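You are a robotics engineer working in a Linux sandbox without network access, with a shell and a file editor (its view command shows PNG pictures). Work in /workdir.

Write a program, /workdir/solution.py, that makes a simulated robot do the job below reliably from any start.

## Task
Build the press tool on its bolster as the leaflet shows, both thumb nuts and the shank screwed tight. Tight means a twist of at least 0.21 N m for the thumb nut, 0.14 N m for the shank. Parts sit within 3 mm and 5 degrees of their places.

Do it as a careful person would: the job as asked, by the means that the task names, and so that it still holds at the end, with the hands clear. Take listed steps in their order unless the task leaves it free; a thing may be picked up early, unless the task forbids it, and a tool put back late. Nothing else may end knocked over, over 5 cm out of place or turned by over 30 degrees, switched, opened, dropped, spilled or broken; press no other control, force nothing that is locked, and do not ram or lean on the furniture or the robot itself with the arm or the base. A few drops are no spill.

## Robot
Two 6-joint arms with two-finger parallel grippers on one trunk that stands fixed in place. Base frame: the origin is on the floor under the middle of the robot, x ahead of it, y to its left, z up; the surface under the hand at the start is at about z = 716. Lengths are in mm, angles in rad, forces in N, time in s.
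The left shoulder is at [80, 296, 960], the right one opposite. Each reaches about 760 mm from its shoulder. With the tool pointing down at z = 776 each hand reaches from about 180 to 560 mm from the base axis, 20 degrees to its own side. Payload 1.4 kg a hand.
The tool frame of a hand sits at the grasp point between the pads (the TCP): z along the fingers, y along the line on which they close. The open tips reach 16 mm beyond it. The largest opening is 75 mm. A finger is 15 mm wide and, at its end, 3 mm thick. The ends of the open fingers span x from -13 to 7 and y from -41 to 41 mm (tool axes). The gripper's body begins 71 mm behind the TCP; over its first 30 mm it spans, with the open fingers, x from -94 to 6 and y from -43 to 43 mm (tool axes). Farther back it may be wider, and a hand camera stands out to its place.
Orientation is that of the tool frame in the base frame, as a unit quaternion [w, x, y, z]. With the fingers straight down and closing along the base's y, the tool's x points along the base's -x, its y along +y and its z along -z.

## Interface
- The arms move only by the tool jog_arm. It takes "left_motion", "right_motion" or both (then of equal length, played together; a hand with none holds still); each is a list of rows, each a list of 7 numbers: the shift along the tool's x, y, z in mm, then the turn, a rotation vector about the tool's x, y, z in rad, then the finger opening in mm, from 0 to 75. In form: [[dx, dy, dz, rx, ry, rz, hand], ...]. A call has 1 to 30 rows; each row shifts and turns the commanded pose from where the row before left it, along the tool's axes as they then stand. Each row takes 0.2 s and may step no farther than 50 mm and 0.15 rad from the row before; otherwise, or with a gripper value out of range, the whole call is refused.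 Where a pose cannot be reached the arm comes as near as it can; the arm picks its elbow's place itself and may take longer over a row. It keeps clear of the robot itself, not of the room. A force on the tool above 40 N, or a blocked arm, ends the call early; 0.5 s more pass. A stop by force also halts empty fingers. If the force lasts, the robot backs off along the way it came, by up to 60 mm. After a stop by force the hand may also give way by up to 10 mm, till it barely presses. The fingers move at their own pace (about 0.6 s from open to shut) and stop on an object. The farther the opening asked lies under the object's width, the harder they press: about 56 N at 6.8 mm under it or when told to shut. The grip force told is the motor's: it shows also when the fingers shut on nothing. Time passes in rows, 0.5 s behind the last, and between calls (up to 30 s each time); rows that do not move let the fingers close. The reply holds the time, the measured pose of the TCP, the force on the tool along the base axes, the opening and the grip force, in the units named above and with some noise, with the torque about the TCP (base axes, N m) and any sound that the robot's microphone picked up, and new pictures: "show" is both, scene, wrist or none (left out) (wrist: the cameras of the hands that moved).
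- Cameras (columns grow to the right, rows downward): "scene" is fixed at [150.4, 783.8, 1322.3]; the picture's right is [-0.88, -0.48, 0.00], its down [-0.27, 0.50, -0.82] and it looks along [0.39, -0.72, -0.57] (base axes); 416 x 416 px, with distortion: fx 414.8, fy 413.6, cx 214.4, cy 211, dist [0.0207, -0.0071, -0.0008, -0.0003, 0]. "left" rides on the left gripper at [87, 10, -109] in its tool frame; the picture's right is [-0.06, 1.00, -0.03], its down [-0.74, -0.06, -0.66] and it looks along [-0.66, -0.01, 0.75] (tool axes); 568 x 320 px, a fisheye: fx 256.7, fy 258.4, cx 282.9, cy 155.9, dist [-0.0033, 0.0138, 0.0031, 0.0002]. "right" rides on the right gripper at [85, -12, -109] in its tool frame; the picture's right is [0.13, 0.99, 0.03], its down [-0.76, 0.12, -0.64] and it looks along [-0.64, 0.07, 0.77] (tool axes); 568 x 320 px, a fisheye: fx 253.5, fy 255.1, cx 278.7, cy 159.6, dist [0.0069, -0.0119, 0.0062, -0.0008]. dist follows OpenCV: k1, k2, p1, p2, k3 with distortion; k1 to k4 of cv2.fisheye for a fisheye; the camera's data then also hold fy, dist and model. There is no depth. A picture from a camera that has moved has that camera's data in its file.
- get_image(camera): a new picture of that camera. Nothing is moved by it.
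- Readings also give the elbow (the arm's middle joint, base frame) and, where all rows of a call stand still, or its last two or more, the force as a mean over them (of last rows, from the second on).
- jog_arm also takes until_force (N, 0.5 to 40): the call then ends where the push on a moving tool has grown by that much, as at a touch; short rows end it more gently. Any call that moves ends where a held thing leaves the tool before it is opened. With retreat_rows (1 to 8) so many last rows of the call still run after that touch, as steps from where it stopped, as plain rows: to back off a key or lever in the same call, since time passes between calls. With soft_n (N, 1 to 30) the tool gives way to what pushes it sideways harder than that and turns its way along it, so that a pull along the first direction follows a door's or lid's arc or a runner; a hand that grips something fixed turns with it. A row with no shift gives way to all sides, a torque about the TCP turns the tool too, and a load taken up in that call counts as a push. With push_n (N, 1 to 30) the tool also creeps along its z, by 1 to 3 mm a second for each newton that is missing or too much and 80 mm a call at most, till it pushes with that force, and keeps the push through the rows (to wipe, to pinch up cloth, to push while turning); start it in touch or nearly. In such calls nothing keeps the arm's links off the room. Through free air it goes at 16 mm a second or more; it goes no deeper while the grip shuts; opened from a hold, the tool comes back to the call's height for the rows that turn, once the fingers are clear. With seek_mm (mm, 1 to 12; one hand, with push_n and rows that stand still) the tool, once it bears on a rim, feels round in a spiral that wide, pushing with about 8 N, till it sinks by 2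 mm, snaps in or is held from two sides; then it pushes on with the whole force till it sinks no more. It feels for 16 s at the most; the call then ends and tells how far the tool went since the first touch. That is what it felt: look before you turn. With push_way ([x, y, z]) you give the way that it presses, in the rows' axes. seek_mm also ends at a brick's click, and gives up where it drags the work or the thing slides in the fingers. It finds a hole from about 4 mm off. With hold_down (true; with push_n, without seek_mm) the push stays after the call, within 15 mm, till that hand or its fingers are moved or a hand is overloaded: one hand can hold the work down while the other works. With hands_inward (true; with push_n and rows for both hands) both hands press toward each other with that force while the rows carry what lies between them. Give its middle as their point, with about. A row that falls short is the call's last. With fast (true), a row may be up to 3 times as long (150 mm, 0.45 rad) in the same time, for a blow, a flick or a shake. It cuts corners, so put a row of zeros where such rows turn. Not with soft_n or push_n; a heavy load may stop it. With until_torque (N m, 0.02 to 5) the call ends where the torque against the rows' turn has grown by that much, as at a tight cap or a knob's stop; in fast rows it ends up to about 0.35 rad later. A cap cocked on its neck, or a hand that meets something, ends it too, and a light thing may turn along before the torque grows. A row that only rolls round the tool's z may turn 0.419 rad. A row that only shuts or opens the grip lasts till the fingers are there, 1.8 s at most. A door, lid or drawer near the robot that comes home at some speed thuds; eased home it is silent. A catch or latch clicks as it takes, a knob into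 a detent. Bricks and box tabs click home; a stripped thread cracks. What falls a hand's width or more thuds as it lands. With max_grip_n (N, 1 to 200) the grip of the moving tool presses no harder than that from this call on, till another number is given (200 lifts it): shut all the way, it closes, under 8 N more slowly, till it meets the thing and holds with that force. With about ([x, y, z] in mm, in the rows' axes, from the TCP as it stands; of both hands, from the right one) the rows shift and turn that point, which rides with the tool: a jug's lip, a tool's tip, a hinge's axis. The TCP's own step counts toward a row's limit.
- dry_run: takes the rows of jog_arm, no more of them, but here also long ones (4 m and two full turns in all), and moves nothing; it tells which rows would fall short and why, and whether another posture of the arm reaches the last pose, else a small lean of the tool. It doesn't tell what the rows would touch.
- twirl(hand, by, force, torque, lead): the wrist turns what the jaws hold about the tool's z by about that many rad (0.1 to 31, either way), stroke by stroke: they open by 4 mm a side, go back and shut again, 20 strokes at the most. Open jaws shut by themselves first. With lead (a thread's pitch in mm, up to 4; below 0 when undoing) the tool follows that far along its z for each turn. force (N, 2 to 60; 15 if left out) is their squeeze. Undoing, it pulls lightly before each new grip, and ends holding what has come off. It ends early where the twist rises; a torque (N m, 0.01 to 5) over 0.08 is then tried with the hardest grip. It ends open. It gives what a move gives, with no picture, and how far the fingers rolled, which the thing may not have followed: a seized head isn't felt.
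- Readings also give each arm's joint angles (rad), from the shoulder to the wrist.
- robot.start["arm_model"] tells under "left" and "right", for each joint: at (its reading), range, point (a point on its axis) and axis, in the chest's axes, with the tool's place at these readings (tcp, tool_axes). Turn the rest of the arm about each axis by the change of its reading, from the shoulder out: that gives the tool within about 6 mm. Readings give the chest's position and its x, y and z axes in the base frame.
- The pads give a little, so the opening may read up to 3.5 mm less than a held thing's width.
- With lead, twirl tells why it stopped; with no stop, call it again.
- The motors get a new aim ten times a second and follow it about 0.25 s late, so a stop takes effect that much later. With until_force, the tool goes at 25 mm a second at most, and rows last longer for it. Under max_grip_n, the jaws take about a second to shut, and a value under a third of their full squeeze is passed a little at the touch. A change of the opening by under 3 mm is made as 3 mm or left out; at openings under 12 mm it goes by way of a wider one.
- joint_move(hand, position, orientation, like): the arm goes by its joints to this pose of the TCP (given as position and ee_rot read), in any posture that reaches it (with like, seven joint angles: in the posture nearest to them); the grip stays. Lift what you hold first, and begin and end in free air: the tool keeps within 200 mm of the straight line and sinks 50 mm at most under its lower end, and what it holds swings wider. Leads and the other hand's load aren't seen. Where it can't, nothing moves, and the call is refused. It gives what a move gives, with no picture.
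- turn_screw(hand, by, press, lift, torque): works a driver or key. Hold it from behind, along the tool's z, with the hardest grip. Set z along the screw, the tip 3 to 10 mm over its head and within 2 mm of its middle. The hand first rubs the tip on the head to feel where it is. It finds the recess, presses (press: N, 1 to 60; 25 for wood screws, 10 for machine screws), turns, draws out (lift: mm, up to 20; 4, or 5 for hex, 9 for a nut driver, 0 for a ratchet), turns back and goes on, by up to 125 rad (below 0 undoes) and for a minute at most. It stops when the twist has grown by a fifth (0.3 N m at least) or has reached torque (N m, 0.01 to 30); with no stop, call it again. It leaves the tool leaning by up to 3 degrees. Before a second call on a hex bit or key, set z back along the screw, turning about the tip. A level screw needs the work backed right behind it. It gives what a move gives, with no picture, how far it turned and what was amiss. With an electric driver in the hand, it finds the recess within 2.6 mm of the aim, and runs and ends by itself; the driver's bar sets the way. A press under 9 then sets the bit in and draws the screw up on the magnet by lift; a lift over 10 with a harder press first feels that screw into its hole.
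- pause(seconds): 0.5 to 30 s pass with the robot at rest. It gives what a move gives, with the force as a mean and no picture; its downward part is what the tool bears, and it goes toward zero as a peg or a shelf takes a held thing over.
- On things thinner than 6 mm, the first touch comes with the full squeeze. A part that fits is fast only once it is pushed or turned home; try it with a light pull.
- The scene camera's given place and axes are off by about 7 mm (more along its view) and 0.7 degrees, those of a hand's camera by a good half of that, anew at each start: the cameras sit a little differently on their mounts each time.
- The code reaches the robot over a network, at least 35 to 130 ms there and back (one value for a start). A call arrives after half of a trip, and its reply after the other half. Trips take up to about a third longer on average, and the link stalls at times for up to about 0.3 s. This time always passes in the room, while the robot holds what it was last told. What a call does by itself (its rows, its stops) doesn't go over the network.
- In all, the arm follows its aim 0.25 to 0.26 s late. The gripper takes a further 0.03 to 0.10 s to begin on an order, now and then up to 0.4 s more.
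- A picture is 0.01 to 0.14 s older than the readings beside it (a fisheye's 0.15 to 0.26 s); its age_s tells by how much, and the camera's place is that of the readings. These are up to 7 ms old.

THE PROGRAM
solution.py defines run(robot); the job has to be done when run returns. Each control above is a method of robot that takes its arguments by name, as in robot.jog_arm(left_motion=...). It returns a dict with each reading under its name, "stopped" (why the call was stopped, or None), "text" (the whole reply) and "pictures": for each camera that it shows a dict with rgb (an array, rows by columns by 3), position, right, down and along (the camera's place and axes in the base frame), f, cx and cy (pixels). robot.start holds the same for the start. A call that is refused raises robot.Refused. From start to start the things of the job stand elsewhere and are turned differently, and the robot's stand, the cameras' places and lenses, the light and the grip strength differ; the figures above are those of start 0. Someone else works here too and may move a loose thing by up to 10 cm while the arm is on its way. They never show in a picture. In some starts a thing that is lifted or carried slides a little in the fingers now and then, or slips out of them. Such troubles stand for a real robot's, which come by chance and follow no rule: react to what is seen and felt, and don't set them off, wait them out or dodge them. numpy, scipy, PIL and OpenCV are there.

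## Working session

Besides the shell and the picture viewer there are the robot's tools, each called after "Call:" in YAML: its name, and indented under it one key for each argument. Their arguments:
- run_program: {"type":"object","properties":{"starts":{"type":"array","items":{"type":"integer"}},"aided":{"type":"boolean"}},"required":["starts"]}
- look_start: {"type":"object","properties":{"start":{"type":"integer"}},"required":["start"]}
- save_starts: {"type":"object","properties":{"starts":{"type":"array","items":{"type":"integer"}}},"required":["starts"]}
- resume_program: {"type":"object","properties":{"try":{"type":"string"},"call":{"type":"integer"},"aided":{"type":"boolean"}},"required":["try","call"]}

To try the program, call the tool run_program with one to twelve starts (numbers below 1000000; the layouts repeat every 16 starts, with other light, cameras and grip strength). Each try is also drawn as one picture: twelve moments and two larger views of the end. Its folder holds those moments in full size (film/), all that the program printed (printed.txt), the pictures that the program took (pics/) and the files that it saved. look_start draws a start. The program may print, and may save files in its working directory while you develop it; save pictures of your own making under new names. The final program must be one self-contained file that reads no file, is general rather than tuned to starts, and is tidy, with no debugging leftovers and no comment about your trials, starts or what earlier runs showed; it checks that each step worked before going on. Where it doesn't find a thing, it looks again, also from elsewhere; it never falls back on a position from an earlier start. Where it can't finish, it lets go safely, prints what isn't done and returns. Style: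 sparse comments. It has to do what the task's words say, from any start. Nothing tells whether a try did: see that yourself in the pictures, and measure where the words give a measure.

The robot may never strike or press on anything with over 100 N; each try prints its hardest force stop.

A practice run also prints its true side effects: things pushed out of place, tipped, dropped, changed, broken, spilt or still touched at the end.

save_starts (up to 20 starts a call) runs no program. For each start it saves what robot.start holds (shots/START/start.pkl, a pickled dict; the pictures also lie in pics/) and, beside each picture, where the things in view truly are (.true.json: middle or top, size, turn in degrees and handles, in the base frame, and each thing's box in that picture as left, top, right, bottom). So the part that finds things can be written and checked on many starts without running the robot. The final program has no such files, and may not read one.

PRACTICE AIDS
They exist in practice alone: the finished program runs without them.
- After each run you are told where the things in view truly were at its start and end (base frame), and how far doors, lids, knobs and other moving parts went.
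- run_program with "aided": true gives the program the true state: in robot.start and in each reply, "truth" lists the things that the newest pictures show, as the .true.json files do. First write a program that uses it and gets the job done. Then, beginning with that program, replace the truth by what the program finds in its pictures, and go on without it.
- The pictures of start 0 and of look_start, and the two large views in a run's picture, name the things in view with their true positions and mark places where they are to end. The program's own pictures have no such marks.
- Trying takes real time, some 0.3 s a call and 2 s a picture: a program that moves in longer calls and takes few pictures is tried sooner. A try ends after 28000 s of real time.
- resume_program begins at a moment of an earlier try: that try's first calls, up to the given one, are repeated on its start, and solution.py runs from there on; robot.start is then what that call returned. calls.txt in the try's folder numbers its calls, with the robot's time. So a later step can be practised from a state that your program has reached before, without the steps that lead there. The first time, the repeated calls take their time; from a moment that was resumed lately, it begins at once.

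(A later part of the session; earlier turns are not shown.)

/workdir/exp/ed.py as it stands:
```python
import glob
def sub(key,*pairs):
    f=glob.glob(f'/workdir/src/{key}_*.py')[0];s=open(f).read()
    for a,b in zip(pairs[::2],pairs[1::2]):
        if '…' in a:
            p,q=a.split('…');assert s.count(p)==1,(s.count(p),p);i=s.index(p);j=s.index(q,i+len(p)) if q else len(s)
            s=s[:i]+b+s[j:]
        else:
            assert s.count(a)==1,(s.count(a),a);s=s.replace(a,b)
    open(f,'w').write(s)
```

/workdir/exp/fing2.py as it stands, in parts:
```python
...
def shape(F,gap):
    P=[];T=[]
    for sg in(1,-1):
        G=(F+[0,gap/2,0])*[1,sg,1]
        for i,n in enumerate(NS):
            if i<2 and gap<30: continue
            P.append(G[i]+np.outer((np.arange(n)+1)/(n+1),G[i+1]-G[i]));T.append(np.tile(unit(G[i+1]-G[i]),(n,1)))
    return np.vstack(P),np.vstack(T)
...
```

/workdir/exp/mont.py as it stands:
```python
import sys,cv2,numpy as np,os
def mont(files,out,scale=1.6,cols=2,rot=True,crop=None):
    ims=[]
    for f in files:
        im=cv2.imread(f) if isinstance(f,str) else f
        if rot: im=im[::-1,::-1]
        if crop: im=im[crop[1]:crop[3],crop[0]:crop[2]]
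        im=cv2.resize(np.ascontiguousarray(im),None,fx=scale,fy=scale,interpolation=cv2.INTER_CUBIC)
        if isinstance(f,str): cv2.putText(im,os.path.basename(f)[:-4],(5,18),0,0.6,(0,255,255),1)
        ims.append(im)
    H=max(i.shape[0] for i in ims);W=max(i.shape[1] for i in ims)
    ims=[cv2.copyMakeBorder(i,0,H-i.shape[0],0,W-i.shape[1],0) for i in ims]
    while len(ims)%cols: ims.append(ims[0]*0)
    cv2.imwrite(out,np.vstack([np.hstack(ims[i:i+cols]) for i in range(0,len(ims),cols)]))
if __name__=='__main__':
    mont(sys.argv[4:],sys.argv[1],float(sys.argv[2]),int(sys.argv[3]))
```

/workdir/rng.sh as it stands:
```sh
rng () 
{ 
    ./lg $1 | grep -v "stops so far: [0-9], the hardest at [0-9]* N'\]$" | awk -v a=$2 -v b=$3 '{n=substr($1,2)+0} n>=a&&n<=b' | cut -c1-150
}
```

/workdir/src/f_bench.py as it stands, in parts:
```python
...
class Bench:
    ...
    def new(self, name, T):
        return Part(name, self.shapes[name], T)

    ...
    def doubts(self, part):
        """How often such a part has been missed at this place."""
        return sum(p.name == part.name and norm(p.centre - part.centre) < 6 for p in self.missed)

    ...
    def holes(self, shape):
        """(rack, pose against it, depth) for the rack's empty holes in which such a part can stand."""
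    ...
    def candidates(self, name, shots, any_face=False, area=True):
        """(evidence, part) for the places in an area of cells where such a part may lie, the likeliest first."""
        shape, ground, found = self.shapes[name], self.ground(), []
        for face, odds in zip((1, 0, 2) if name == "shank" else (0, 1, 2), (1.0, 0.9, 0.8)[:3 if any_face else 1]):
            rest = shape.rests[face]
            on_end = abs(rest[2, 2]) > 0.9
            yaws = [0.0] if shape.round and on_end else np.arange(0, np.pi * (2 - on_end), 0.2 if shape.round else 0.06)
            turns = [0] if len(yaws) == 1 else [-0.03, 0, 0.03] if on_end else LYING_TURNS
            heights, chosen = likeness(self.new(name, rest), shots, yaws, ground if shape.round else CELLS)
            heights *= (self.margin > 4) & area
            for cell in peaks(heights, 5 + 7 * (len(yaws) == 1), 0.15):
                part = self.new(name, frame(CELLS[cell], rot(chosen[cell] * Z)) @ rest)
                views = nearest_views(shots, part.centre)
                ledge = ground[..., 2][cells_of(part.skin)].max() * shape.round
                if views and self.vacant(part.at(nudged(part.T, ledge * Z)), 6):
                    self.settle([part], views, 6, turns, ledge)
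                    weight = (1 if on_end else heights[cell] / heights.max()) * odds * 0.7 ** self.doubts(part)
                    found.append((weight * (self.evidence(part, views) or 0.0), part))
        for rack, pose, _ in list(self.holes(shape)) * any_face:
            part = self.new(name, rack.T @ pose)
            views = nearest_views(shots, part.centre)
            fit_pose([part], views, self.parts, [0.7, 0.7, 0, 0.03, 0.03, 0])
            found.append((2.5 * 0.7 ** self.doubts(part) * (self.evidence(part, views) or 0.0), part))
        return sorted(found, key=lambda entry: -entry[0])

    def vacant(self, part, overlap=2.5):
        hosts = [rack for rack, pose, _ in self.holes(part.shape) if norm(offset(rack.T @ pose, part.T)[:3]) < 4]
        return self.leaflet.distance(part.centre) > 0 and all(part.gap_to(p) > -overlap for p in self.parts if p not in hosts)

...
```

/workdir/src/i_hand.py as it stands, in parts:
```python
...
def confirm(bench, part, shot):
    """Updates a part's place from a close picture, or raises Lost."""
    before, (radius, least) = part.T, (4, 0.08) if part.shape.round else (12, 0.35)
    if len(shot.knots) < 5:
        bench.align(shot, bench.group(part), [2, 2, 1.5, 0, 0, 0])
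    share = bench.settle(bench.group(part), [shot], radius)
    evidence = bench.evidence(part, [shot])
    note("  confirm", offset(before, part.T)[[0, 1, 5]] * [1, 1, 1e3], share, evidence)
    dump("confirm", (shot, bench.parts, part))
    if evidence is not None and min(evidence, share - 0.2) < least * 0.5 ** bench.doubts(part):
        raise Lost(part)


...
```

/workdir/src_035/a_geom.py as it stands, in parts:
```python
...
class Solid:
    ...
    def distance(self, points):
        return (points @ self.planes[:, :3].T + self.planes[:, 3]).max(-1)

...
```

```bash
cd /workdir; . ./rng.sh; rng 036_start18 1279 1400 | cut -c1-220 | head -120; ls runs/036_start18 | awk -F_ '$1>=1279' | head -40
```

```text
[1279 1789] look 4 [-0.1 -0.4 0 -1.8 0.9 -1.1]
[1279 1789] align 3 [-1.1 -1.3 -1.2 4.2 0.8 -2.2] 0.83
[1279 1789] align 12 [-0.1 -0.2 -0.1 0.5 0.2 -10] 0.75
[1279 1789] align 12 [-0.2 0 0.1 2.9 1.1 -2] 0.84
[1279 1789] align 1 [-0.4 -0.1 0.2 -0.1 -0.8 -4] 0.88
[1279 1789] align 1 [-0.1 0.4 0.3 0.2 0.4 -0.3] 0.96
[1279 1789] SEEN bush 0.29 0.00 87.88 25.61 0.40 [0.6 0.1 0] 0.69
[1279 1789] PLAN punch plate [556.8 -406.5 23.3]
[1279 1789] way 18.28 [(array([557., -406., 0]), np.int64(1), 18, np.float64(0.31)), (array([381., 39., 0]), np.int64(1), 18, np.float64(0.45)), (arra
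[1279 1789] route 20.00 -98.99 10.45
[1279 1789] route 40.00 -78.99 27.00
[1281 1797] route 0.00 -99.55 5.18
[1281 1797] route 20.00 -79.55 16.83
[1283 1804] lined up 8.02
[1284 1804] look 11 [-0.3 -0.8 -0.3 0.1 0.3 0.3]
[1284 1804] align 1 [-0.2 0.2 0.1 -0.9 -0.1 0.1] 0.93
[1284 1804] reach 0 [-0.5 -1.2 -1.7] [-0.1 0 0] 0.76
[1286 1805] look 7 [0.7 -0.1 1.2 -0.2 -1.1 1.4]
[1286 1805] align 1 [0 -0.1 -0.5 -0.1 0.5 -0.5] 0.94
[1286 1805] confirm [0 0 -0.1] 0.93 0.78
[1286 1805] reach 0 [0.8 -0.4 -3.7] [0.2 -0.4 0] 0.93
[1287 1806] reach 0 [0 -0.9 -5.5] [0 0 0.1] 5.56
[1289 1809] trim [0 12 0 -11 4 0] left [-4 2 0 4 0 -2]
[1289 1809] reach 1 [-1.2 -1.5 -0.2] [0 0.2 0] 1.44
[1290 1811] trim [-3 0 0 4 0 0] left [-2 0 0 3 2 -2]
[1290 1811] reach 2 [-1 -0.6 -0.3] [-0.1 0.2 0.1] 0.94
[1291 1812] GRIP punch plate -0.18 [0.4 -1 0.2]
[1292 1812] look 4 [-0.2 1.6 -0.3 -0.7 1.2 2]
[1292 1812] align 1 [-0.1 0.2 0.2 -0.8 -0.6 -0.2] 0.95
[1292 1812] track [0 0] 0 [0 0 0 -1 -0.1 -4.4] 0.94
[1292 1812] way 17.97 [(array([557., -407., 0]), np.int64(1), 18, np.float64(0.0)), (array([381., 39., 0]), np.int64(1), 18, np.float64(0.45)), (array
[1293 1815] route 100.00 92.61 8.84
[1293 1815] route 120.00 112.61 22.84
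[1296 1823] look 3 [0.5 0.1 -0.2 -0.9 0.8 1.1]
[1296 1823] align 1 [-0.1 1.2 -0.2 0.7 1 -0.1] 0.88
[1296 1823] reach 0 [-2.4 -0.2 -24.7] [-0.7 0.2 0.1] 9.94
[1297 1826] trim [5 57 0 -39 6 0] left [-3 9 -1 10 -2 0]
[1297 1826] reach 1 [-2.2 -3.5 -4.5] [-0.4 0.5 -0.3] 2.38
[1299 1828] trim [-2 9 0 6 0 3] left [-1 8 -1 7 0 -4]
[1299 1828] reach 2 [-2.2 -3.1 -3.9] [-0.4 0.4 0.3] 2.10
[1301 1831] trim [0 8 0 7 0 -5] left [0 2 0 2 1 1]
[1301 1831] reach 3 [-0.8 -1.1 -1.1] [0 0 -0.1] 0.64
[1302 1832] lower 0.00 [1 0.8 0.4] [-0.3 0.8 -0.8] [-0.1 -0.4 1.8]
[1303 1833] lower 0.00 [0.2 1.3 0.3] [-0.7 1 1.5] [-1.9 -1.6 0.7]
[1304 1835] lower 4.00 [0.8 1.6 0.3] [0.9 -1 1.8] [-3.9 -4.1 5.6]
[1307 1840] PLAN punch plate [381.8 40.6 23.3]
[1307 1840] way 15.38 [(array([382., 41., 0]), np.int64(0), 30, np.float64(0.58)), (array([599., 149., 23]), np.int64(0), 30, np.float64(1.99)), (arra
[1307 1840] route 0.00 -152.46 18.65
[1309 1845] route 0.00 -184.18 6.38
[1309 1845] route 20.00 -164.18 14.37
[1309 1845] route 40.00 -144.18 27.00
[1311 1852] lined up 8.07
[1312 1852] look 0 [0 0 0 0 0 0]
[1312 1852] align 4 [-0.2 0 -0.1 -1.6 -3.7 -6.8] 0.76
[1312 1852] reach 0 [-0.7 -1.8 -0.5] [-0.1 -0.3 -0.3] 1.05
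[1314 1853] look 0 [0 0 0 0 0 0]
[1314 1853] align 4 [-1.3 0.1 -1.5 0.2 1.3 -5.3] 0.76
[1314 1853] align 1 [0.1 0.2 0.2 0 0 0] 0.81
[1314 1853] confirm [0.2 0 6.4] 0.91 0.68
[1314 1853] reach 0 [-2.4 0.3 -6.4] [0.3 0.3 0.1] 1.67
[1315 1855] trim [2 17 0 -6 0 3] left [-1 3 1 1 -3 0]
[1315 1855] reach 1 [-1.2 0.7 -1] [0 0.1 0.3] 0.66
[1316 1856] reach 0 [-1.6 -0.1 -5.8] [0.1 0 0] 5.91
[1317 1858] trim [2 16 0 -10 0 0] left [5 1 0 2 -1 1]
[1317 1858] reach 1 [-2.3 -2 0.3] [0 -0.1 -0.2] 2.21
[1318 1860] trim [7 0 0 0 0 4] left [-1 0 0 -1 1 -1]
[1318 1860] reach 2 [0.3 0.7 0.2] [0 -0.3 0] 0.65
[1319 1862] GRIP punch plate -0.18 [0.3 -0.8 0]
[1320 1862] look 0 [0 0 0 0 0 0]
[1320 1862] align 4 [-0.9 0.5 -0.1 -2.1 0.1 -8.8] 0.86
[1320 1862] track [0 0] 0 [0 0 0 -0.2 0 2.9] 0.88
[1320 1862] way 14.79 [(array([382., 41., 0]), np.int64(0), 30, np.float64(0.0)), (array([599., 149., 23]), np.int64(0), 30, np.float64(1.99)), (array
[1321 1865] route 40.00 22.07 10.51
[1321 1865] route 60.00 42.07 19.02
[1324 1870] look 4 [0.3 -0.9 0.9 -1.2 -1 -1.8]
[1324 1870] align 1 [-0.5 0.9 -0.4 -0.1 0.6 1.2] 0.84
[1324 1870] reach 0 [-9.2 3.5 -32.4] [0.3 1.8 0] 13.51
[1325 1873] trim [-3 38 49 -50 -5 0] left [-1 10 14 7 -7 -1]
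[1325 1873] reach 1 [-7.8 0.9 -11.2] [0.2 1.6 -0.3] 5.45
[1326 1875] trim [0 18 0 15 -8 0] left [0 3 3 5 1 0]
[1326 1875] reach 2 [-3.4 0.9 -2.8] [0.2 0.4 0] 1.67
[1328 1877] trim [0 4 0 8 0 0] left [0 7 -1 9 0 1]
[1328 1877] reach 3 [-3.8 1.1 -4.2] [0.3 0.5 0] 2.23
[1330 1880] trim [0 7 0 8 0 0] left [0 7 -3 12 0 0]
[1330 1880] reach 4 [-3.9 0.9 -3.7] [0.3 0.6 0] 2.11
[1332 1882] trim [0 6 0 10 0 0] left [0 1 -2 8 1 0]
[1332 1882] reach 5 [-2 0.4 -0.5] [0.2 0.1 0] 0.73
[1333 1884] lower 0.00 [2 -0.9 1.1] [-4.7 -8 1] [-0.8 0.4 1.3]
[1334 1886] lower 4.00 [3.1 1.3 1.5] [-3.4 -10 3.3] [-4.3 -0.9 4.6]
[1337 1890] PLAN punch plate [601.7 150.4 46.6]
[1337 1890] way 10.37 [(array([602., 150., 23]), np.int64(0), 54, np.float64(3.27)), (array([580., -114., 70]), np.int64(0), 54, np.float64(5.1))]
[1337 1890] route 0.00 -22.70 12.76
[1337 1890] route 20.00 -2.70 22.74
[1339 1893] lined up 8.12
[1340 1893] look 0 [0 0 0 0 0 0]
[1340 1893] align 2 [-1.5 0.1 -0.3 2.8 -2.2 4.6] 0.73
[1340 1893] reach 0 [3.7 -3.3 9.6] [-0.4 -1.2 0] 3.38
[1342 1896] trim [3 -16 0 -7 0 0] left [0 -2 0 -1 0 -1]
[1342 1896] reach 1 [0.9 -0.4 0.8] [0.1 -0.1 0.1] 0.53
[1344 1897] look 0 [0 0 0 0 0 0]
[1344 1897] align 2 [-1.1 -0.2 -0.9 1.4 -2.2 3.2] 0.68
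[1344 1897] align 1 [-1 -0.3 0.2 0 0 0] 0.88
[1344 1897] confirm [0 0 0.3] 0.88 0.24
[1344 1897] TROUBLE the punch plate is not where it was 
[1344 1897] route 0.00 -96.70 14.01
[1344 1897] route 20.00 -76.70 27.00
[1347 1901] look 18 [1.1 0.4 -1.3 0 0.5 1.3]
[1347 1901] align 1 [-1 0.1 0.2 -0.8 -1 0.7] 0.71
[1347 1901] route 0.00 -6.17 27.00
[1350 1904] look 18 [-0.3 -0.1 0.8 -0.5 -0.9 0]
[1350 1904] align 4 [-1.3 0.2 0.7 -1.9 0.9 -3.7] 0.70
[1350 1904] route 0.00 -1.61 27.00
[1353 1908] look 14 [-0.4 0.1 0 2.1 2.2 -0.7]
[1353 1908] align 3 [-1.2 0.3 0.4 -0.4 -0.2 -2.4] 0.66
[1353 1908] route 0.00 -68.38 27.00
[1355 1913] route 0.00 -76.21 27.00
[1358 1918] look 28 [0.3 -0.2 0 -0.5 -0.4 0.2]
[1358 1918] align 5 [-0.8 -0.3 -0.1 2.4 -0.4 2.9] 0.69
[1358 1918] route 0.00 -5.82 27.00
[1361 1922] look 26 [-0.1 0 -0.1 -0.2 -0.6 -1.7]
1279_seen.pkl
1279_state_fit_punch_plate.pkl
1286_confirm.pkl
1292_grip.pkl
1314_confirm.pkl
1320_grip.pkl
1344_confirm.pkl
1369_search.pkl
1400_search.pkl
1447_search.pkl
1530_search.pkl
calls.txt
film
film.png
log.txt
pics
printed.txt
replies.pkl
solution.py
```

```bash
cd /workdir/exp; export OMP_NUM_THREADS=1; cat v3.py; cat v1.py; python v3.py ../runs/036_start18/1344_confirm.pkl
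```

```text
# usage: v3.py zoom cols files... : whole pictures with overlay
exec(open('/workdir/exp/off.py').read())
k,n=float(sys.argv[1]),int(sys.argv[2]);ims=[]
for f in sys.argv[3:]:
    d=undump(open(f,'rb').read());shot,parts,part=d[:3]
    body=list(d[3].body) if len(d)>3 else []
    im=overlay(shot,[part]+[p for p in body if p is not part],k,cols=[(0,255,255)]+[(255,0,255)]*30)
    for u in shot.knots: cv2.circle(im,tuple(int(a) for a in (u+.5)*k),7,(0,255,0),1)
    ims.append(im[::-1,::-1])
ims+=[0*ims[0]]*(-len(ims)%n)
cv2.imwrite('/workdir/pics/v1.png',np.vstack([np.hstack(ims[i:i+n]) for i in range(0,len(ims),n)]))
# usage: v1.py mm size files... : raw + overlay of sight/grip/seen dumps (all shots)
exec(open('/workdir/exp/off.py').read())
mm,size=int(sys.argv[1]),int(sys.argv[2]);ims=[]
for f in sys.argv[3:]:
    d=undump(open(f,'rb').read());shots,parts,part=d[:3]
    body=list(d[3].body) if len(d)>3 else []
    ps=[part]+[p for p in body if p is not part]
    for shot in (shots if isinstance(shots,list) else [shots])[int(os.environ.get('W',0)):]:
        c=part.T[:3,3]+float(os.environ.get('UP',5))*Z;r=mm*256/norm(shot.eye-c)
        for q in ([],ps):
            ims.append(cv2.resize(overlay(shot,q,size/2/r,c,r,cols=[(0,255,255)]+[(255,0,255)]*30),(size,size))[::-1,::-1])
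cv2.imwrite('/workdir/pics/v1.png',np.vstack([np.hstack(ims[0::2]),np.hstack(ims[1::2])]) if len(ims)>2 else np.hstack(ims))Traceback (most recent call last):
  File "/workdir/exp/v3.py", line 3, in <module>
    k,n=float(sys.argv[1]),int(sys.argv[2]);ims=[]
        ~~~~~^^^^^^^^^^^^^
ValueError: could not convert string to float: '../runs/036_start18/1344_confirm.pkl'
```

```bash
cd /workdir/exp; export OMP_NUM_THREADS=1; python v3.py 1.6 1 ../runs/036_start18/1344_confirm.pkl
```

```text
(no output)
```

View /workdir/pics/v1.png

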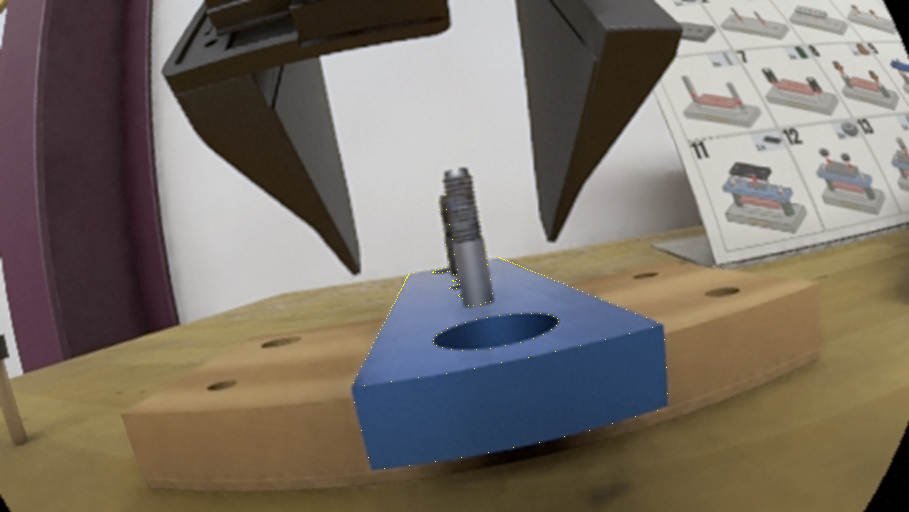

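```bash
cd /workdir; cat src/e_parts.py | sed -n 1,210p; cat exp/off.py | head -40
```

```text
# ---------------------------------------------------------------- the parts

def row(*items):
    """(x, diameter, bottom, top) items, mirrored along a plate's middle line."""
    return [(side * x, 0, *rest) for x, *rest in items for side in ((1, -1) if x else (1,))]


# Sizes hold for a set of size 1. The first block or round is the piece that has the colour.
Kind = namedtuple("Kind", "count colour blocks rounds bores bevel", defaults=[0.0])
DOWEL_X, PILLAR_X, PUNCH_X = 38, 68, 19
RACK_SLOTS = [("dowel", -78), ("dowel", -26), ("pillar", 26), ("pillar", 78)]
RACK_ROW, RACK_FLOOR = 28, 4
KINDS = {
    "bolster": Kind(1, "grey", [(184, 90, 0, 22)], [], row((PILLAR_X, 16.4, 4, 22), (DOWEL_X, 10.4, 4, 22))),
    "punch plate": Kind(1, "blue", [(176, 48, 0, 14)], row((DOWEL_X, 7.8, 14, 48)),
                        row((PILLAR_X, 23.6, 0, 14), (PUNCH_X, 8.2, 0, 14), (0, 12.2, 0, 14)), 0.8),
    "die plate": Kind(1, "grey", [(104, 48, 0, 14)], [],
                      row((DOWEL_X, 10.6, 0, 14), (PUNCH_X, 8.5, 0, 14), (0, 12.5, 0, 14))),
    "stripper plate": Kind(1, "red", [(104, 48, 0, 10)], [],
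                           row((DOWEL_X, 10.6, 0, 10), (PUNCH_X, 9.5, 0, 10), (0, 13.5, 0, 10))),
    "head plate": Kind(1, "black", [(100, 48, 0, 12)], [], row((DOWEL_X, 8.9, 0, 12), (0, 10.1, 0, 12))),
    "spring": Kind(2, "green", [], row((0, 27, 0, 44)), row((0, 18.8, 0, 43)), 1.5),
    "bush": Kind(2, "gold", [], row((0, 22.6, 5.5, 19.5), (0, 17.5, 19.5, 24), (0, 30.2, 0, 5.5)), row((0, 16.2, 0, 24)), 0.7),
    "spacer": Kind(2, "gold", [], row((0, 22, 0, 10)), row((0, 10.6, 0, 10)), 0.8),
    "thumb nut": Kind(2, "grey", [], row((0, 27.5, 4.8, 15.6), (0, 18.5, 0, 4.8)), row((0, 8.9, 0, 15.6)), 0.8),
    "thin punch": Kind(2, "black", [], row((0, 13.8, 38, 48), (0, 7.8, 0, 38)), []),
    "thick punch": Kind(1, "black", [], row((0, 17.8, 38, 48), (0, 11.8, 0, 38)), []),
    "shank": Kind(1, "grey", [], row((0, 24.8, 10, 54.2), (0, 24.7, 26, 32), (0, 9.3, 0, 10)), [], (1.4, 0, 0.7)),
    "dowel": Kind(2, "grey", [], row((0, 9.8, 0, 58)), [], 1.0),
    "pillar": Kind(2, "grey", [], row((0, 15.8, 0, 100)), [], 1.0),
    "rack": Kind(1, "wood", [(204, 100, 0, 24)], [],
                 [(x, side * RACK_ROW, bore, RACK_FLOOR, 24)
                  for side, bores in ((1, (12, 10, 14, 10)), (-1, (12, 12, 18, 18)))
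                  for (_, x), bore in zip(RACK_SLOTS, bores)]),
}


class Shape:
    """A part's form, standing on z = 0, made of blocks (length, width, bottom, top) and
    of rounds and bores (x, y, diameter, bottom, top)."""

    def __init__(self, kind, size):
        self.blocks = np.reshape(kind.blocks, (-1, 4)) * size
        self.rounds = np.reshape(kind.rounds, (-1, 5)) * size
        self.bores = np.reshape(kind.bores, (-1, 5)) * size
        self.solids, lines, skin = [], [], []
        for length, width, *levels in self.blocks:
            ends = corners((-length / 2, length / 2), (-width / 2, width / 2), levels)
            self.solids.append(Solid(ends))
            lines += [segment(a, b, 4) for a, b in itertools.combinations(ends, 2) if (a != b).sum() == 1]
            skin.append(corners(*(np.linspace(-a / 2, a / 2, int(a / 5)) for a in (length, width)), levels[1:]))
        for x, y, diameter, *levels in self.rounds:
            rim = spokes(16) * diameter / 2 + [x, y, 0]
            self.solids.append(Solid(np.vstack([rim + z * Z for z in levels])))
            skin += [rim + z * Z for z in np.linspace(*levels, int(np.ptp(levels) / 7 + 2))]
        circles = [(x, y, diameter, z) for x, y, diameter, *levels in self.bores for z in levels]
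        inset = 0.5 if len(self.bores) == 1 else 1.0
        for (x, y, diameter, bottom, top), bevel in zip(self.rounds, np.resize(kind.bevel, len(self.rounds))):
            circles += [(x, y, diameter - bevel, bottom + bevel / 2),
                        (x, y, diameter - 2 * inset * bevel, top - (1 - inset) * bevel)]
        for x, y, diameter, z in circles:
            out = spokes(int(8 + diameter))
            lines.append((out * diameter / 2 + [x, y, z], cross(Z, out)))
        self.points, self.tangents = (np.vstack(column) for column in zip(*lines))
        self.skin = np.vstack(skin + [self.points] * len(self.blocks))
        self.height = self.points[:, 2].max()
        self.sag = min(14, self.height / 4)  # room that is left under it, as it may slide in the fingers
        self.round = not len(self.blocks)
        self.width = self.rounds[0, 2] if self.round else self.blocks[0, 1]
        self.volume = (sum(length * width * (top - bottom) for length, width, bottom, top in self.blocks)
                       + sum(sign * np.pi / 4 * diameter ** 2 * (top - bottom)
                             for sign, items in ((1, self.rounds), (-1, self.bores)) for *_, diameter, bottom, top in items))

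    def outline(self, eye):
        """Points on the edges that show from eye, and their directions."""
        lines = [(self.points, self.tangents)]
        for x, y, diameter, bottom, top in self.rounds:
            to_eye = eye[:2] - [x, y]
            for sign in (1, -1):
                side = spokes(1, heading(to_eye) + sign * np.arccos(min(1, diameter / 2 / norm(to_eye))))[0]
                lines.append(segment(*(side * diameter / 2 + [x, y, z] for z in (bottom, top)), 3.5))
        points, tangents = (np.vstack(column) for column in zip(*lines))
        shown = ~np.any([solid.hides(eye, points + 0.8 * unit(eye - points), -0.05) for solid in self.solids], 0)
        return points[shown], tangents[shown]

    @cached_property
    def rests(self):
        """The poses in which it can lie on the bench: upright, on its side and upside down."""
        hull = Solid(np.vstack([solid.points for solid in self.solids]))
        sides = hull.planes[abs(hull.planes[:, 2]) < 0.5]
        side = sides[np.argmax(sides[:, :3] @ hull.centre + sides[:, 3]), :3]
        down = np.array([norm(side[:2]), 0, side[2]]) if self.round else side
        turns = np.eye(3), rot(unit(cross(down, -Z)) * np.arccos(-down[2])), rot(np.pi * X)
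        return [frame([*-(R @ hull.centre)[:2], -(hull.points @ R[2]).min()], R) for R in turns]


class Part:
    def __init__(self, name, shape, T):
        self.name, self.shape, self.colour = name, shape, KINDS[name].colour
        self.cue = "gleam" if self.colour == "gold" else self.colour
        self.put(T)

    def put(self, T):
        self.T = T
        self.solids = [solid.at(T) for solid in self.shape.solids]
        self.skin = carry(T, self.shape.skin)
        self.centre = carry(T, self.shape.height / 2 * Z)
        self.lying = self.shape.round and abs(T[2, 2]) < 0.8

    def at(self, T):
        return Part(self.name, self.shape, T)

    def distance(self, points):
        return np.min([solid.distance(points) for solid in self.solids], 0)

    def gap_to(self, other):
        if norm(self.centre - other.centre) > 240:
            return np.inf
        return min(self.distance(other.skin).min(), other.distance(self.skin).min())

    def outline(self, view, others):
        points, tangents = self.shape.outline(carry(inv(self.T), view.eye))
        points, tangents = carry(self.T, points), tangents @ self.T[:3, :3].T
        seen = view.sees(points + 0.8 * unit(view.eye - points), [s for p in others if p is not self for s in p.solids])
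        return points[seen], tangents[seen]

    def rims(self, view, others):
        """The outline without the edges that run along the part's axis."""
        points, tangents = self.outline(view, others)
        across = abs(tangents @ self.T[:3, 2]) < 0.9
        return points[across], tangents[across]

    def tint(self, view, others):
        """The share of its coloured piece that shows in that colour."""
        solid = self.solids[0]
        points = self.skin[abs(solid.distance(self.skin)) < 0.5] * 0.92 + 0.08 * solid.centre
        seen = view.sees(points + 2.5 * unit(view.eye - points), [s for p in others if p is not self for s in p.solids])
        return view.shows(self.colour, view.pixels(points[seen])[None]).mean() if seen.sum() > 3 else 0.0

    def stripe(self, view, others, shifts):
        """How far its colour runs along its axis and stops at its ends, for each shift."""
        points = carry(self.T, np.outer(np.arange(-10, self.shape.height + 10, 0.7), Z))
        beyond = self.distance(points) > 0
        seen = view.sees(points, [s for p in others if p is not self for s in p.solids])
        seen &= (~beyond | view.sees(points, self.solids)) & (abs(unit(points - view.eye) @ self.T[:3, 2]) < 0.8)
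        return (abs(view.shows(self.colour, view.pixels(points + shifts[:, None])) - beyond) - 0.7) @ seen

    def coloured(self, points):
        """Which of the points, seen from above, are on its coloured top; and that top's height."""
        level = self.solids[0].points[:, 2].max() - 1.5
        local = carry(inv(self.T), points * [1, 1, 0] + level * Z)
        on_top = self.shape.solids[0].distance(local) < 0
        for x, y, diameter, *_ in self.shape.bores:
            on_top &= norm(local[..., :2] - [x, y]) > diameter / 2
        return on_top, level


def move_all(parts, motion):
    for part in parts:
        part.put(motion @ part.T)


def joint_outline(parts, view, others):
    return [np.vstack(column) for column in zip(*(part.outline(view, {*parts, *others}) for part in parts))]


def best_shift(parts, views, others, radius, step=2.0):
    """The level shift within radius at which parts agree best with the pictures, and how well."""
    steps = np.arange(-int(radius / step), int(radius / step) + 1) * step
    shifts, total, count = corners(steps, steps, [0]), np.zeros(len(steps) ** 2), 10
    for view in views:
        points, tangents = joint_outline(parts, view, others)
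        total, count = total + view.agreement(points, tangents, shifts), count + len(points)
        total += sum(part.stripe(view, others, shifts) for part in parts if part.lying and part.colour == "grey")
    best = np.argmax(total - 0.7 * norm(shifts))
    return total[best] / count, shifts[best]


def fit_pose(parts, views, others, spread, axes=None, reaches=(3, 2, 1.5, 1.5)):
    """Moves parts as one onto the pictures' edges; spread is for shifts, turns (along axes) and size.

    Returns the correction, its covariance and the share of the outline that fits.
    """
    axes = frame(parts[0].T[:3, 3]) if axes is None else axes
    poses = [part.T for part in parts]

    def motion(x):
        return axes @ frame(x[:3], rot(x[3:6])) @ inv(axes)

    def outlines(x):
        for part, T in zip(parts, poses):
            part.put(motion(x) @ T)
        for view in views:
            points, tangents = joint_outline(parts, view, others)
            local = carry(inv(motion(x) @ axes), points)
            model = partial(lambda local, y: carry(motion(y) @ axes, local * (1 + y[6])), local)
            yield view, model(x), tangents, model

    x, covariance, share = fit_outlines(outlines, np.maximum(np.append(spread, 0)[:7], 1e-5), reaches)
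    for part, T in zip(parts, poses):
        part.put(motion(x) @ T)
    return x, covariance, share


# offline helpers: load sources, build calibrated surveys
import pickle,glob,sys,time,json,os
sys.path.insert(0,'/workdir/exp')
from mont import mont
for f in sorted(glob.glob('/workdir/src/[a-z]_*.py')): exec(compile(open(f).read(),f,'exec'))
np.set_printoptions(precision=2,suppress=True,linewidth=200)
def readq(arm,o):
    q=np.array(o[arm.side+'_joint angles'])[JOINTS];T,J,_=arm.chain(q)
    w=np.array([10,10,10,1e3,1e3,1e3]);m=offset(T,frame(o[arm.side+'_position']-BENCH_HEIGHT*Z,quat_matrix(o[arm.side+'_ee_rot'])))*w;J=J*w[:,None]
    return q+np.linalg.solve(J.T@J+1e6*np.eye(6),J.T@m)
def load_survey(s,fresh=False):
    fn=f'/workdir/exp/cache/s{s}.pkl'
    if os.path.exists(fn) and not fresh: return pickle.load(open(fn,'rb'))
    log=pickle.load(open(f'/workdir/runs/006_start{s}/log.pkl','rb'));st=log[0][2];shots=[];arms=[]
    for h in('left','right'):
        arm=ArmModel(h,st);V=[];arms.append(arm)
        for n,k,o in log:
            if 'left_position' in o: last=o
            if n=='get_image' and k['camera']==h: V.append((o['pictures'][h],last))
        assert arm.fit_mount([(V[i][0],V[i][1][h+'_finger_gap']) for i in(2,3,7,8,9)])
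        for p,o in V:
            if o[h+'_finger_gap']<5:
                q=readq(arm,o);shots.append(Shot(p,arm,q,o['qc'][h]-q,0))
    marks=calibrate(shots)
    os.makedirs('/workdir/exp/cache',exist_ok=True)
    r=(arms,shots,marks,st['truth']);pickle.dump(r,open(fn,'wb'));return r
def u8(a,g=1.): return (255*(np.clip(a,0,255)/255)**g).astype(np.uint8)[...,::-1].copy()
def note(*a): pass
def mosaic(shots,b,step=1.6,z=8):
    xs=np.arange(110,860,step);ys=np.arange(-680,680,step);g=corners(xs,ys,[z]).reshape(len(xs),len(ys),3);t=0;n=1e-9
    for v in shots:
        px=v.pixels(g);r=v.eye-g;w=v.sample(px,v.open_pixels).clip(0,1).round()*(r[...,2]/norm(r))**8*(200/norm(r))**2
        t=t+w[...,None]*v.sample(px);n=n+w[...,None]
    im=u8(t/n,0.8)
    P=lambda p:((p[:,[1,0]]-[ys[0],xs[0]])/step).round().astype(np.int32)
    for p in b.parts:
        cv2.polylines(im,[cv2.convexHull(P(p.skin+4*unit(p.skin-p.centre)))],True,(255,0,255),1)
    cv2.polylines(im,[cv2.convexHull(P(b.leaflet.points))],True,(0,255,255),1)
    for c in cv2.findContours((b.margin>0).astype(np.uint8),cv2.RETR_LIST,cv2.CHAIN_APPROX_NONE)[0]:
        cv2.polylines(im,[P(CELLS[c[:,0,1],c[:,0,0]])],True,(255,255,0),1)
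```

```bash
cd /workdir; for d in runs/03[2456]_start*; do grep -B1 "TROUBLE.*not where" $d/log.txt | grep -E "confirm|SEEN|GRIP" | sed "s|^|$(basename $d) |" | tr -s ' ' | cut -c1-160; done; echo; cat src/b_view.py | sed -n 1,75p
```

```text
032_start193 [916 1325] confirm [-3.8 11.9 -4.3] 0.05 0.01
032_start193 [1350 2007] confirm [ 0.1 0.1 -2.2] 0.85 0.04
032_start198 [179 286] confirm [ -0.5 0.7 -30.7] 0.05 0.01
032_start200 [232 348] confirm [0.6 0.7 0. ] 0.01 0.00
032_start200 [1179 1752] confirm [-0.2 -1.2 0. ] 0.15 0.01
032_start202 [965 1429] confirm [0. 0. 0.] 0.00 -0.00
032_start205 [620 885] confirm [0.4 0.1 0. ] 0.02 -0.01
032_start207 [436 650] confirm [0.7 0.1 0. ] 0.01 -0.01
034_start208 [329 546] confirm [ 1.2 -0.7 30.4] 0.04 0.01
034_start215 [1236 1845] confirm [ 3. -0.1 14.4] 0.85 -0.09
034_start215 [1295 1945] confirm [-0.2 -0.1 6. ] 0.84 -0.10
034_start215 [1421 2141] confirm [-0.3 -0. 8.1] 0.80 -0.09
034_start215 [1635 2463] confirm [-0.1 -0.1 2.6] 0.84 -0.08
034_start216 [388 598] confirm [-0.7 -0.1 0. ] 0.05 0.00
034_start217 [478 787] confirm [-0.2 1.5 -4.7] 0.13 0.41
034_start217 [515 862] GRIP pillar -15.34 [-0.7 0.1 -0.7]
034_start219 [2153 3258] confirm [0. 0. 0.] 0.00 -0.00
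034_start220 [1388 2002] confirm [0.2 0.3 1. ] 0.05 -0.00
034_start223 [455 674] confirm [-0.1 -0.1 0. ] 0.03 -0.00
035_start224 [590 902] GRIP bush 5.15 [-0.8 -0.2 -2.9]
035_start224 [1668 2452] confirm [ 2.2 -2. -24.7] 0.10 -0.01
035_start231 [605 864] GRIP bush 5.51 [-0.5 -0.4 -0.6]
035_start231 [645 924] GRIP bush 5.51 [ 0.1 1.1 -0.3]
035_start231 [705 1022] confirm [-2. -0.5 0. ] 0.07 0.05
035_start238 [205 298] confirm [0.9 1.6 6. ] 0.09 0.01
036_start18 [641 915] confirm [-0.1 -0.1 -6.7] 0.93 0.22
036_start18 [1344 1897] confirm [-0. 0. 0.3] 0.88 0.24

# ---------------------------------------------------------------- pictures

def blur(image, sigma):
    return cv2.GaussianBlur(image, (0, 0), sigma)


class View:
    """A fisheye picture with the camera's pose T and the solids that block its sight."""

    def __init__(self, picture, T, blockers=(), white=1.0):
        self.rgb = (np.asarray(picture["rgb"]) / white).astype(np.float32)
        self.focal = np.array([picture["f"], picture["fy"]])
        self.middle = np.array([picture["cx"], picture["cy"]])
        self.lens = np.array(picture["dist"])[3::-1]
        self.T = T
        self.blockers = list(blockers)

    @property
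    def eye(self):
        return self.T[:3, 3]

    def stretch(self, angle):
        return 1 + angle ** 2 * np.polyval(self.lens, angle ** 2)

    def pixels(self, points):
        p = (points - self.eye) @ self.T[:3, :3]
        r = norm(p[..., :2]) + 1e-9
        angle = np.arctan2(r, p[..., 2]).clip(0, 1.4)
        return p[..., :2] * (angle * self.stretch(angle) / r)[..., None] * self.focal + self.middle

    def on_level(self, pixels, z=0.0):
        p = (pixels - self.middle) / self.focal
        angle = norm(p)
        for _ in range(8):
            angle = norm(p) / self.stretch(angle)
        rays = np.concatenate([unit(p) * np.sin(angle)[..., None], np.cos(angle)[..., None]], -1) @ self.T[:3, :3].T
        return self.eye + rays * ((z - self.eye[2]) / rays[..., 2])[..., None]

    def inside(self, pixels, margin=3):
        size = np.array(self.rgb.shape[1::-1])
        framed = ((pixels > margin) & (pixels < size - 1 - margin)).all(-1)
        return framed & (norm(pixels - self.middle) < size[0] / 2 - 10 - margin)

    def sees(self, points, others=()):
        seen = self.inside(self.pixels(points))
        rays = unit(points - self.eye)
        for solids, grow in ((self.blockers, 0.9), (others, 0.0)):
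            if solids and seen.any():
                ways, radii = np.array([s.centre for s in solids]) - self.eye, np.array([s.radius for s in solids])
                near = (ways ** 2).sum(1) - (rays @ ways.T) ** 2 < (radii + 2) ** 2
                for k in np.flatnonzero(near[seen].any(0)):
                    seen &= ~solids[k].hides(self.eye, points, grow)
        return seen

    def sample(self, pixels, image=None):
        pixels = np.asarray(pixels, np.float32)
        return cv2.remap(self.rgb if image is None else image, pixels[..., 0], pixels[..., 1],
                         cv2.INTER_CUBIC, borderMode=cv2.BORDER_REPLICATE)

    def beside(self, solids):
        """1 where the picture does not show these solids."""
        mask, steps = np.ones(self.rgb.shape[:2], np.uint8), np.linspace(0, 1, 5)[:, None, None, None]
        for solid in solids:
            points = (solid.points[:, None] * steps + solid.points * (1 - steps)).reshape(-1, 3)
            cv2.fillConvexPoly(mask, cv2.convexHull(self.pixels(points).round().astype(np.int32)), 0)
        return mask

    @cached_property
    def open_pixels(self):
        """1 where the picture shows the room rather than the hand or the lens's rim."""
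        rows, cols = np.indices(self.rgb.shape[:2])
        mask = self.inside(np.dstack([cols, rows]), 1) * self.beside(self.blockers)
        return cv2.erode(mask, np.ones((7, 7))).astype(np.float32)

    @cached_propertygrep: runs/034_start214/log.txt: No such file or directory
```

```bash
cd /workdir; cat runs/03[456]_start*/log.txt | grep SEEN | tr -s ' ' | sed 's/^\[[^]]*\] SEEN //; s/\[.*//' | awk '{n=$1; if ($2 !~ /^[-0-9]/) n=$1"_"$2; print n, $NF}' | sort -k1,1 -k2,2g | awk '{c[$1]++; if (c[$1]<=5) s[$1]=s[$1]" "$2} END {for (k in s) print k, c[k], s[k]}'; sed -n 75,192p src/b_view.py
```

```text
spacer 42  0.34 0.34 0.35 0.36 0.37
shank 102  0.17 0.21 0.24 0.28 0.28
pillar 42  0.30 0.32 0.36 0.37 0.37
thick_punch 18  0.49 0.49 0.51 0.52 0.52
dowel 45  0.20 0.23 0.24 0.26 0.28
thin_punch 36  0.25 0.47 0.47 0.48 0.49
bush 38  0.33 0.34 0.35 0.37 0.37
punch_plate 18  0.58 0.60 0.61 0.62 0.62
thumb_nut 244  0.38 0.41 0.41 0.42 0.43
spring 39  0.40 0.41 0.42 0.43 0.46
head_plate 18  0.56 0.63 0.63 0.63 0.64
stripper_plate 21  0.61 0.61 0.62 0.63 0.63
die_plate 22  0.51 0.51 0.51 0.52 0.52
    @cached_property
    def colours(self):
        hue, purity, light = cv2.split(cv2.cvtColor(blur(self.rgb, 0.8) + 3, cv2.COLOR_RGB2HSV))
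        wood = (hue > 12) & (hue < 65) & (purity > 0.16) & (light > 30)
        light = light / np.median(np.append(light[wood], 120))
        usual = cv2.blur(np.dstack([hue, purity, wood]) * wood[..., None], (61, 61))
        usual_hue, usual_purity, _ = cv2.split(usual / (usual[..., 2:] + 1e-3))
        warm = ((hue < 65) | (hue > 350)) & (purity > 0.2)
        return {"wood": wood,
                "gold": warm,
                "gleam": warm & ((purity > usual_purity + 0.1) | (abs(hue - usual_hue) > 9) | (norm(self.grain) > 0.45)),
                "grey": (purity < 0.15) & (light > 0.45),
                "black": (purity < 0.25) & (light < 0.55),
                "red": ((hue < 18) | (hue > 345)) & (purity > 0.6),
                "blue": (abs(hue - 220) < 25) & (purity > 0.45),
                "green": (abs(hue - 135) < 40) & (purity > 0.28)}

    @cached_property
    def grain(self):
        """Edge strength from 0 to 1, as a vector at twice the angle of the edge's normal."""
        smooth, light = blur(self.rgb, 0.7), 8 * (norm(blur(self.rgb, 2)) + 30)[..., None]
        across, down = cv2.Sobel(smooth, -1, 1, 0) / light, cv2.Sobel(smooth, -1, 0, 1) / light
        doubled = np.dstack([(across ** 2 - down ** 2).sum(-1), 2 * (across * down).sum(-1)])
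        return blur(doubled / (norm(doubled) + 0.04 ** 2)[..., None], 0.8)

    def without_edges(self, outlines):
        """A copy of the view that is blind to the hands and to the edges along known outlines."""
        view = copy.copy(self)
        view.grain = self.grain * self.open_pixels[..., None]
        for points, tangents in outlines:
            ends = np.stack([self.pixels(points + reach * tangents) for reach in (-1.5, 1.5)], 1)
            cv2.polylines(view.grain, list((16 * ends).round().astype(np.int32)), False, 0, 2, cv2.LINE_8, 4)
        return view

    def without(self, parts):
        """A copy of the view that is blind to the edges and the colours of known parts."""
        parts = [part for part in parts if self.inside(self.pixels(part.skin)).any()]
        view = self.without_edges([part.outline(self, parts) for part in parts])
        view.colours = dict(self.colours)
        for part in parts:
            view.colours[part.cue] = view.colours[part.cue] * self.beside(part.solids)
        return view

    def shows(self, colour, pixels):
        return self.sample(pixels, self.colours[colour].astype(np.float32))

    def agreement(self, points, tangents, shifts):
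        """How well an outline follows the picture's edges, summed over its points, for each shift."""
        if not len(points):
            return np.zeros(len(shifts))
        across, down = self.normals(points, tangents)[1].T
        doubled = np.column_stack([across ** 2 - down ** 2, 2 * across * down])
        return (self.sample(self.pixels(points + shifts[:, None]), self.grain) * doubled).sum((1, 2))

    def plan(self, corner, shape, z=0.0, step=1.0):
        """The picture laid onto a level grid (rows along x), and where that is valid."""
        coarse = np.indices((shape[0] // 4, shape[1] // 4)) * 4 + 1.5
        points = np.dstack([corner[0] + coarse[0] * step, corner[1] + coarse[1] * step, 0 * coarse[0] + z])
        pixels = cv2.resize(self.pixels(points).astype(np.float32), shape[::-1], interpolation=cv2.INTER_LINEAR)
        laid = self.sample(pixels, np.dstack([self.rgb, self.open_pixels]))
        return laid[..., :3].clip(0, 255), laid[..., 3] > 0.9

    def normals(self, points, tangents):
        pixels = self.pixels(points)
        along = unit(self.pixels(points + 0.1 * tangents) - pixels)
        return pixels, along[..., ::-1] * [1, -1]

    def edges(self, pixels, normals, reach):
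        """How far along each normal the likeliest edge lies, and how far to trust it."""
        steps = np.arange(-int(2 * reach) - 3, int(2 * reach) + 4) / 2
        line = pixels[:, None] + steps[:, None] * normals[:, None]
        aside = 0.6 * normals[:, None, ::-1] * [1, -1]
        colour = (self.sample(line + aside) + self.sample(line - aside)) / 2
        change = norm(colour[:, 4:] + colour[:, 3:-1] - colour[:, 1:-3] - colour[:, :-4]) / 1.5
        change /= norm(colour).mean(1, keepdims=True) + 30
        before, here, after = change[:, :-2], change[:, 1:-1], change[:, 2:]
        merit = np.sqrt(here) * ((here >= before) & (here > after)) * np.exp(-0.7 * (steps[3:-3] / reach) ** 2)
        best = np.arange(len(pixels)), merit.argmax(1)
        bend = np.maximum(2 * here[best] - before[best] - after[best], 1e-6)
        where = steps[3:-3][best[1]] + (0.25 * (after[best] - before[best]) / bend).clip(-0.5, 0.5)
        ahead, behind = norm(colour[:, 6:])[best], norm(colour[:, :-6])[best]
        glare = 0.33 * (ahead - behind) / (ahead + behind + 1)  # the bright side spills over the dark one
        return where + glare, ((here[best] - 0.04) / 0.16).clip(0, 1) * (merit[best] > 0)


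def fit_outlines(outlines, spread, reaches=(4, 3, 2, 1.5, 1.5)):
    """Fits parameters of zero mean and the given spread to the edges in pictures.

    outlines(x) lists (view, points, tangents, points as a function of x) for what is in sight at x.
    Returns x, its covariance and the share of the outline that lies on edges.
    """
    spread = np.array(spread, float)
    x = np.zeros(len(spread))
    prior = np.diag(spread ** -2)
    information, share = prior, 0.0
    for reach in reaches:
        slopes, misses, trusts = [], [], []
        for view, points, tangents, model in outlines(x):
            if len(points):
                pixels, normals = view.normals(points, tangents)
                miss, trust = view.edges(pixels, normals, reach)
                moved = view.pixels(np.array([model(x + d) for d in np.diag(spread * 1e-3)]))
                slopes.append(((moved - pixels) * normals).sum(-1).T / (spread * 1e-3))
                misses.append(miss)
                trusts.append(trust)
        if not slopes:
            return x, inv(prior), 0.0
        J, miss, trust = np.vstack(slopes), np.concatenate(misses), np.concatenate(trusts)
        step = 0 * x
        for width in np.linspace(reach, 0.3 * reach, 5):
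            weight = 2 * trust / (1 + ((miss - J @ step) / width) ** 2) ** 2
            information = (J.T * weight) @ J + prior
            step = solve(information, (J.T * weight) @ miss - prior @ x)
        x = x + step
        share = np.mean(np.minimum(2 * trust, 1) * (abs(miss - J @ step) < 0.8))
    return x, inv(information), share
```

```bash
cd /workdir/exp; export OMP_NUM_THREADS=1; cat > p70.py <<'E'
from ed import sub
sub('i', '''    before, (radius, least) = part.T, (4, 0.08) if part.shape.round else (12, 0.35)
''','''    before, (radius, least, weight) = part.T, (4, 0.08, 1) if part.shape.round else (12, 0.35, 2.2)
''','min(evidence, share - 0.2) < least','min(weight * evidence, share - 0.2) < least')
sub('f','''        for rack, pose, _ in list(self.holes(shape)) * any_face:
            part = self.new(name, rack.T @ pose)
''','''        places = [(rack.T @ pose, 2.5) for rack, pose, _ in self.holes(shape) if any_face]
        for T, weight in places + [(p.T, 1.5) for p in self.missed[-1:] if p.name == name and p.skin[:, 2].min() > 2]:
            part = self.new(name, T)
''','found.append((2.5 * 0.7 ** self.doubts','found.append((weight * 0.7 ** self.doubts',
'''        return self.leaflet.distance(part.centre) > 0 and''','''        hosts += self.built * self.doubts(part)
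        return self.leaflet.distance(part.centre) > 0 and''')
E
python p70.py; cat t69.py; sed -n 40,80p off.py
```

```text
from t20 import *
arms,bench=fake(98)
for step in STEPS[:2]:
    for x in step.places:
        g=goal_of(bench,step,x);p=[p for p in bench.named(step.name) if p not in bench.built][0];p.put(g.T);bench.built.append(p)
for step in STEPS[2],STEPS[5]:
    part=max(bench.named(step.name),key=lambda p:p.centre[0]);del L[:]
    r=plan_drag(bench,arms,part,goal_of(bench,step,step.places[0]))
    print(r and (r.shift if isinstance(r,Drag) else r[0].part.name),L)
arm=arms[0];part=max(bench.named('spacer'),key=lambda p:p.centre[0]);out=unit((part.centre-arm.base)*[1,1,0])
for d in range(16,90,8):
    e=part.at(nudged(part.T,-d*out));S=Station(bench.only(bench.built+bench.named('rack')),arms,part,Seat(e.T))
    for g in range(len(PITCHES)):
        if np.isfinite(S.costs[0,g]): S.check(0,g)
    print(d,round(e.gap_to(bench.named('rack')[0])),[(round(np.degrees(PITCHES[g])),round(c,1)) for g,c in enumerate(S.costs[0]) if np.isfinite(c)])
sc=bench.only(bench.built+bench.named('rack'))
for name in ('spacer','spring'):
  part=max(bench.named(name),key=lambda p:p.centre[0]);out=unit((part.centre-arm.base)*[1,1,0])
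  rim=part.centre+out*part.shape.width/2+part.shape.height/2*Z
  for tilt in np.arange(0.8,1.4,0.07):
    o=[]
    for roll in (-1.5,-1.2,1.2,1.5):
        R=tool_axes(heading(out),tilt)@rot(roll*Z);T=frame(rim+4*Z-(TIP-8)*R[:,2],R);q=arm.postures(T);E=nudged(T,-45*out)
        o.append((round(arm.leeway(q),2),round(clearance(sc,arm,T,0)),round(clearance(sc,arm,E,0)),round(links_room(sc,arm,q))))
    print(name,round(tilt,2),*o)
        cv2.polylines(im,[P(CELLS[c[:,0,1],c[:,0,0]])],True,(255,255,0),1)
    return im
def overlay(v,parts,k=3,centre=None,r=60,cols=None,size=None):
    im=cv2.resize(u8(v.rgb,0.8),None,fx=k,fy=k,interpolation=cv2.INTER_CUBIC)
    for i,p in enumerate(parts):
        for u in (v.pixels(p.outline(v,parts)[0])+.5)*k-.5:
            if np.isfinite(u).all(): cv2.circle(im,(int(round(u[0])),int(round(u[1]))),0 if k<4 else 1,(0,255,255) if cols is None else cols[i],-1)
    if centre is not None:
        c=(v.pixels(centre)+.5)*k;im=cv2.getRectSubPix(im,(int(2*r*k),int(2*r*k)),(round(c[0])+.5,round(c[1])+.5))
    return im
def crops(shots,p,n=4,mm=45,size=260,parts=()):
    p=np.array(p,float);out=[]
    for v in nearest_views(shots,p,n):
        r=mm*256/norm(v.eye-p);out.append(cv2.resize(overlay(v,list(parts),size/2/r,p,r),(size,size)))
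    return out
def renew(parts,size):
    shapes={n:Shape(k,size) for n,k in KINDS.items()}
    for p in parts:
        p.shape=shapes[p.name];p.put(p.T)
def fit_dims(name,size,cases,reaches=(3,2,1.5,1.5,1.5),pose_sd=(2,2,1,.006,.006,.03),fixed=()):
    """cases: list of (views, part, others): each has its own 6-dof pose; dims shared; + edge bias px"""
    kind=KINDS[name];slots=[]
    for fi,field in enumerate(('blocks','rounds','bores')):
        arr=np.array(getattr(kind,field),float)
        for i,r in enumerate(arr):
            for j in range(len(r)):
                if r[j]==0 or (fi>0 and j<2) or (fi==2 and j==3 and r[j]>0 and name in('bolster','rack')): continue
                lev=j>=len(r)-2
                key=('z',r[j]) if lev else (field,j,r[j])
                if key not in [k for k,_ in slots]: slots.append((key,[]))
                dict(slots)[key].append((field,i,j))
    nd=len(slots)
    def mk(d):
        a={f:np.array(getattr(kind,f),float) for f in('blocks','rounds','bores')}
        for (k,ws),v in zip(slots,d):
            for f,i,j in ws:a[f][i,j]+=v
        return kind._replace(**a)
    d=np.zeros(nd+1)+1e-3;xs=np.zeros((len(cases),6));T0=[p.T for _,p,_ in cases]
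    sd=np.r_[[1e-3 if k in fixed or k[-1] in fixed else 1. for k,_ in slots],0.5,np.tile(pose_sd,len(cases))]
    for reach in reaches:
        JJ=[];M=[];W=[];cache={}
```

View /workdir/runs/036_start34/film.png

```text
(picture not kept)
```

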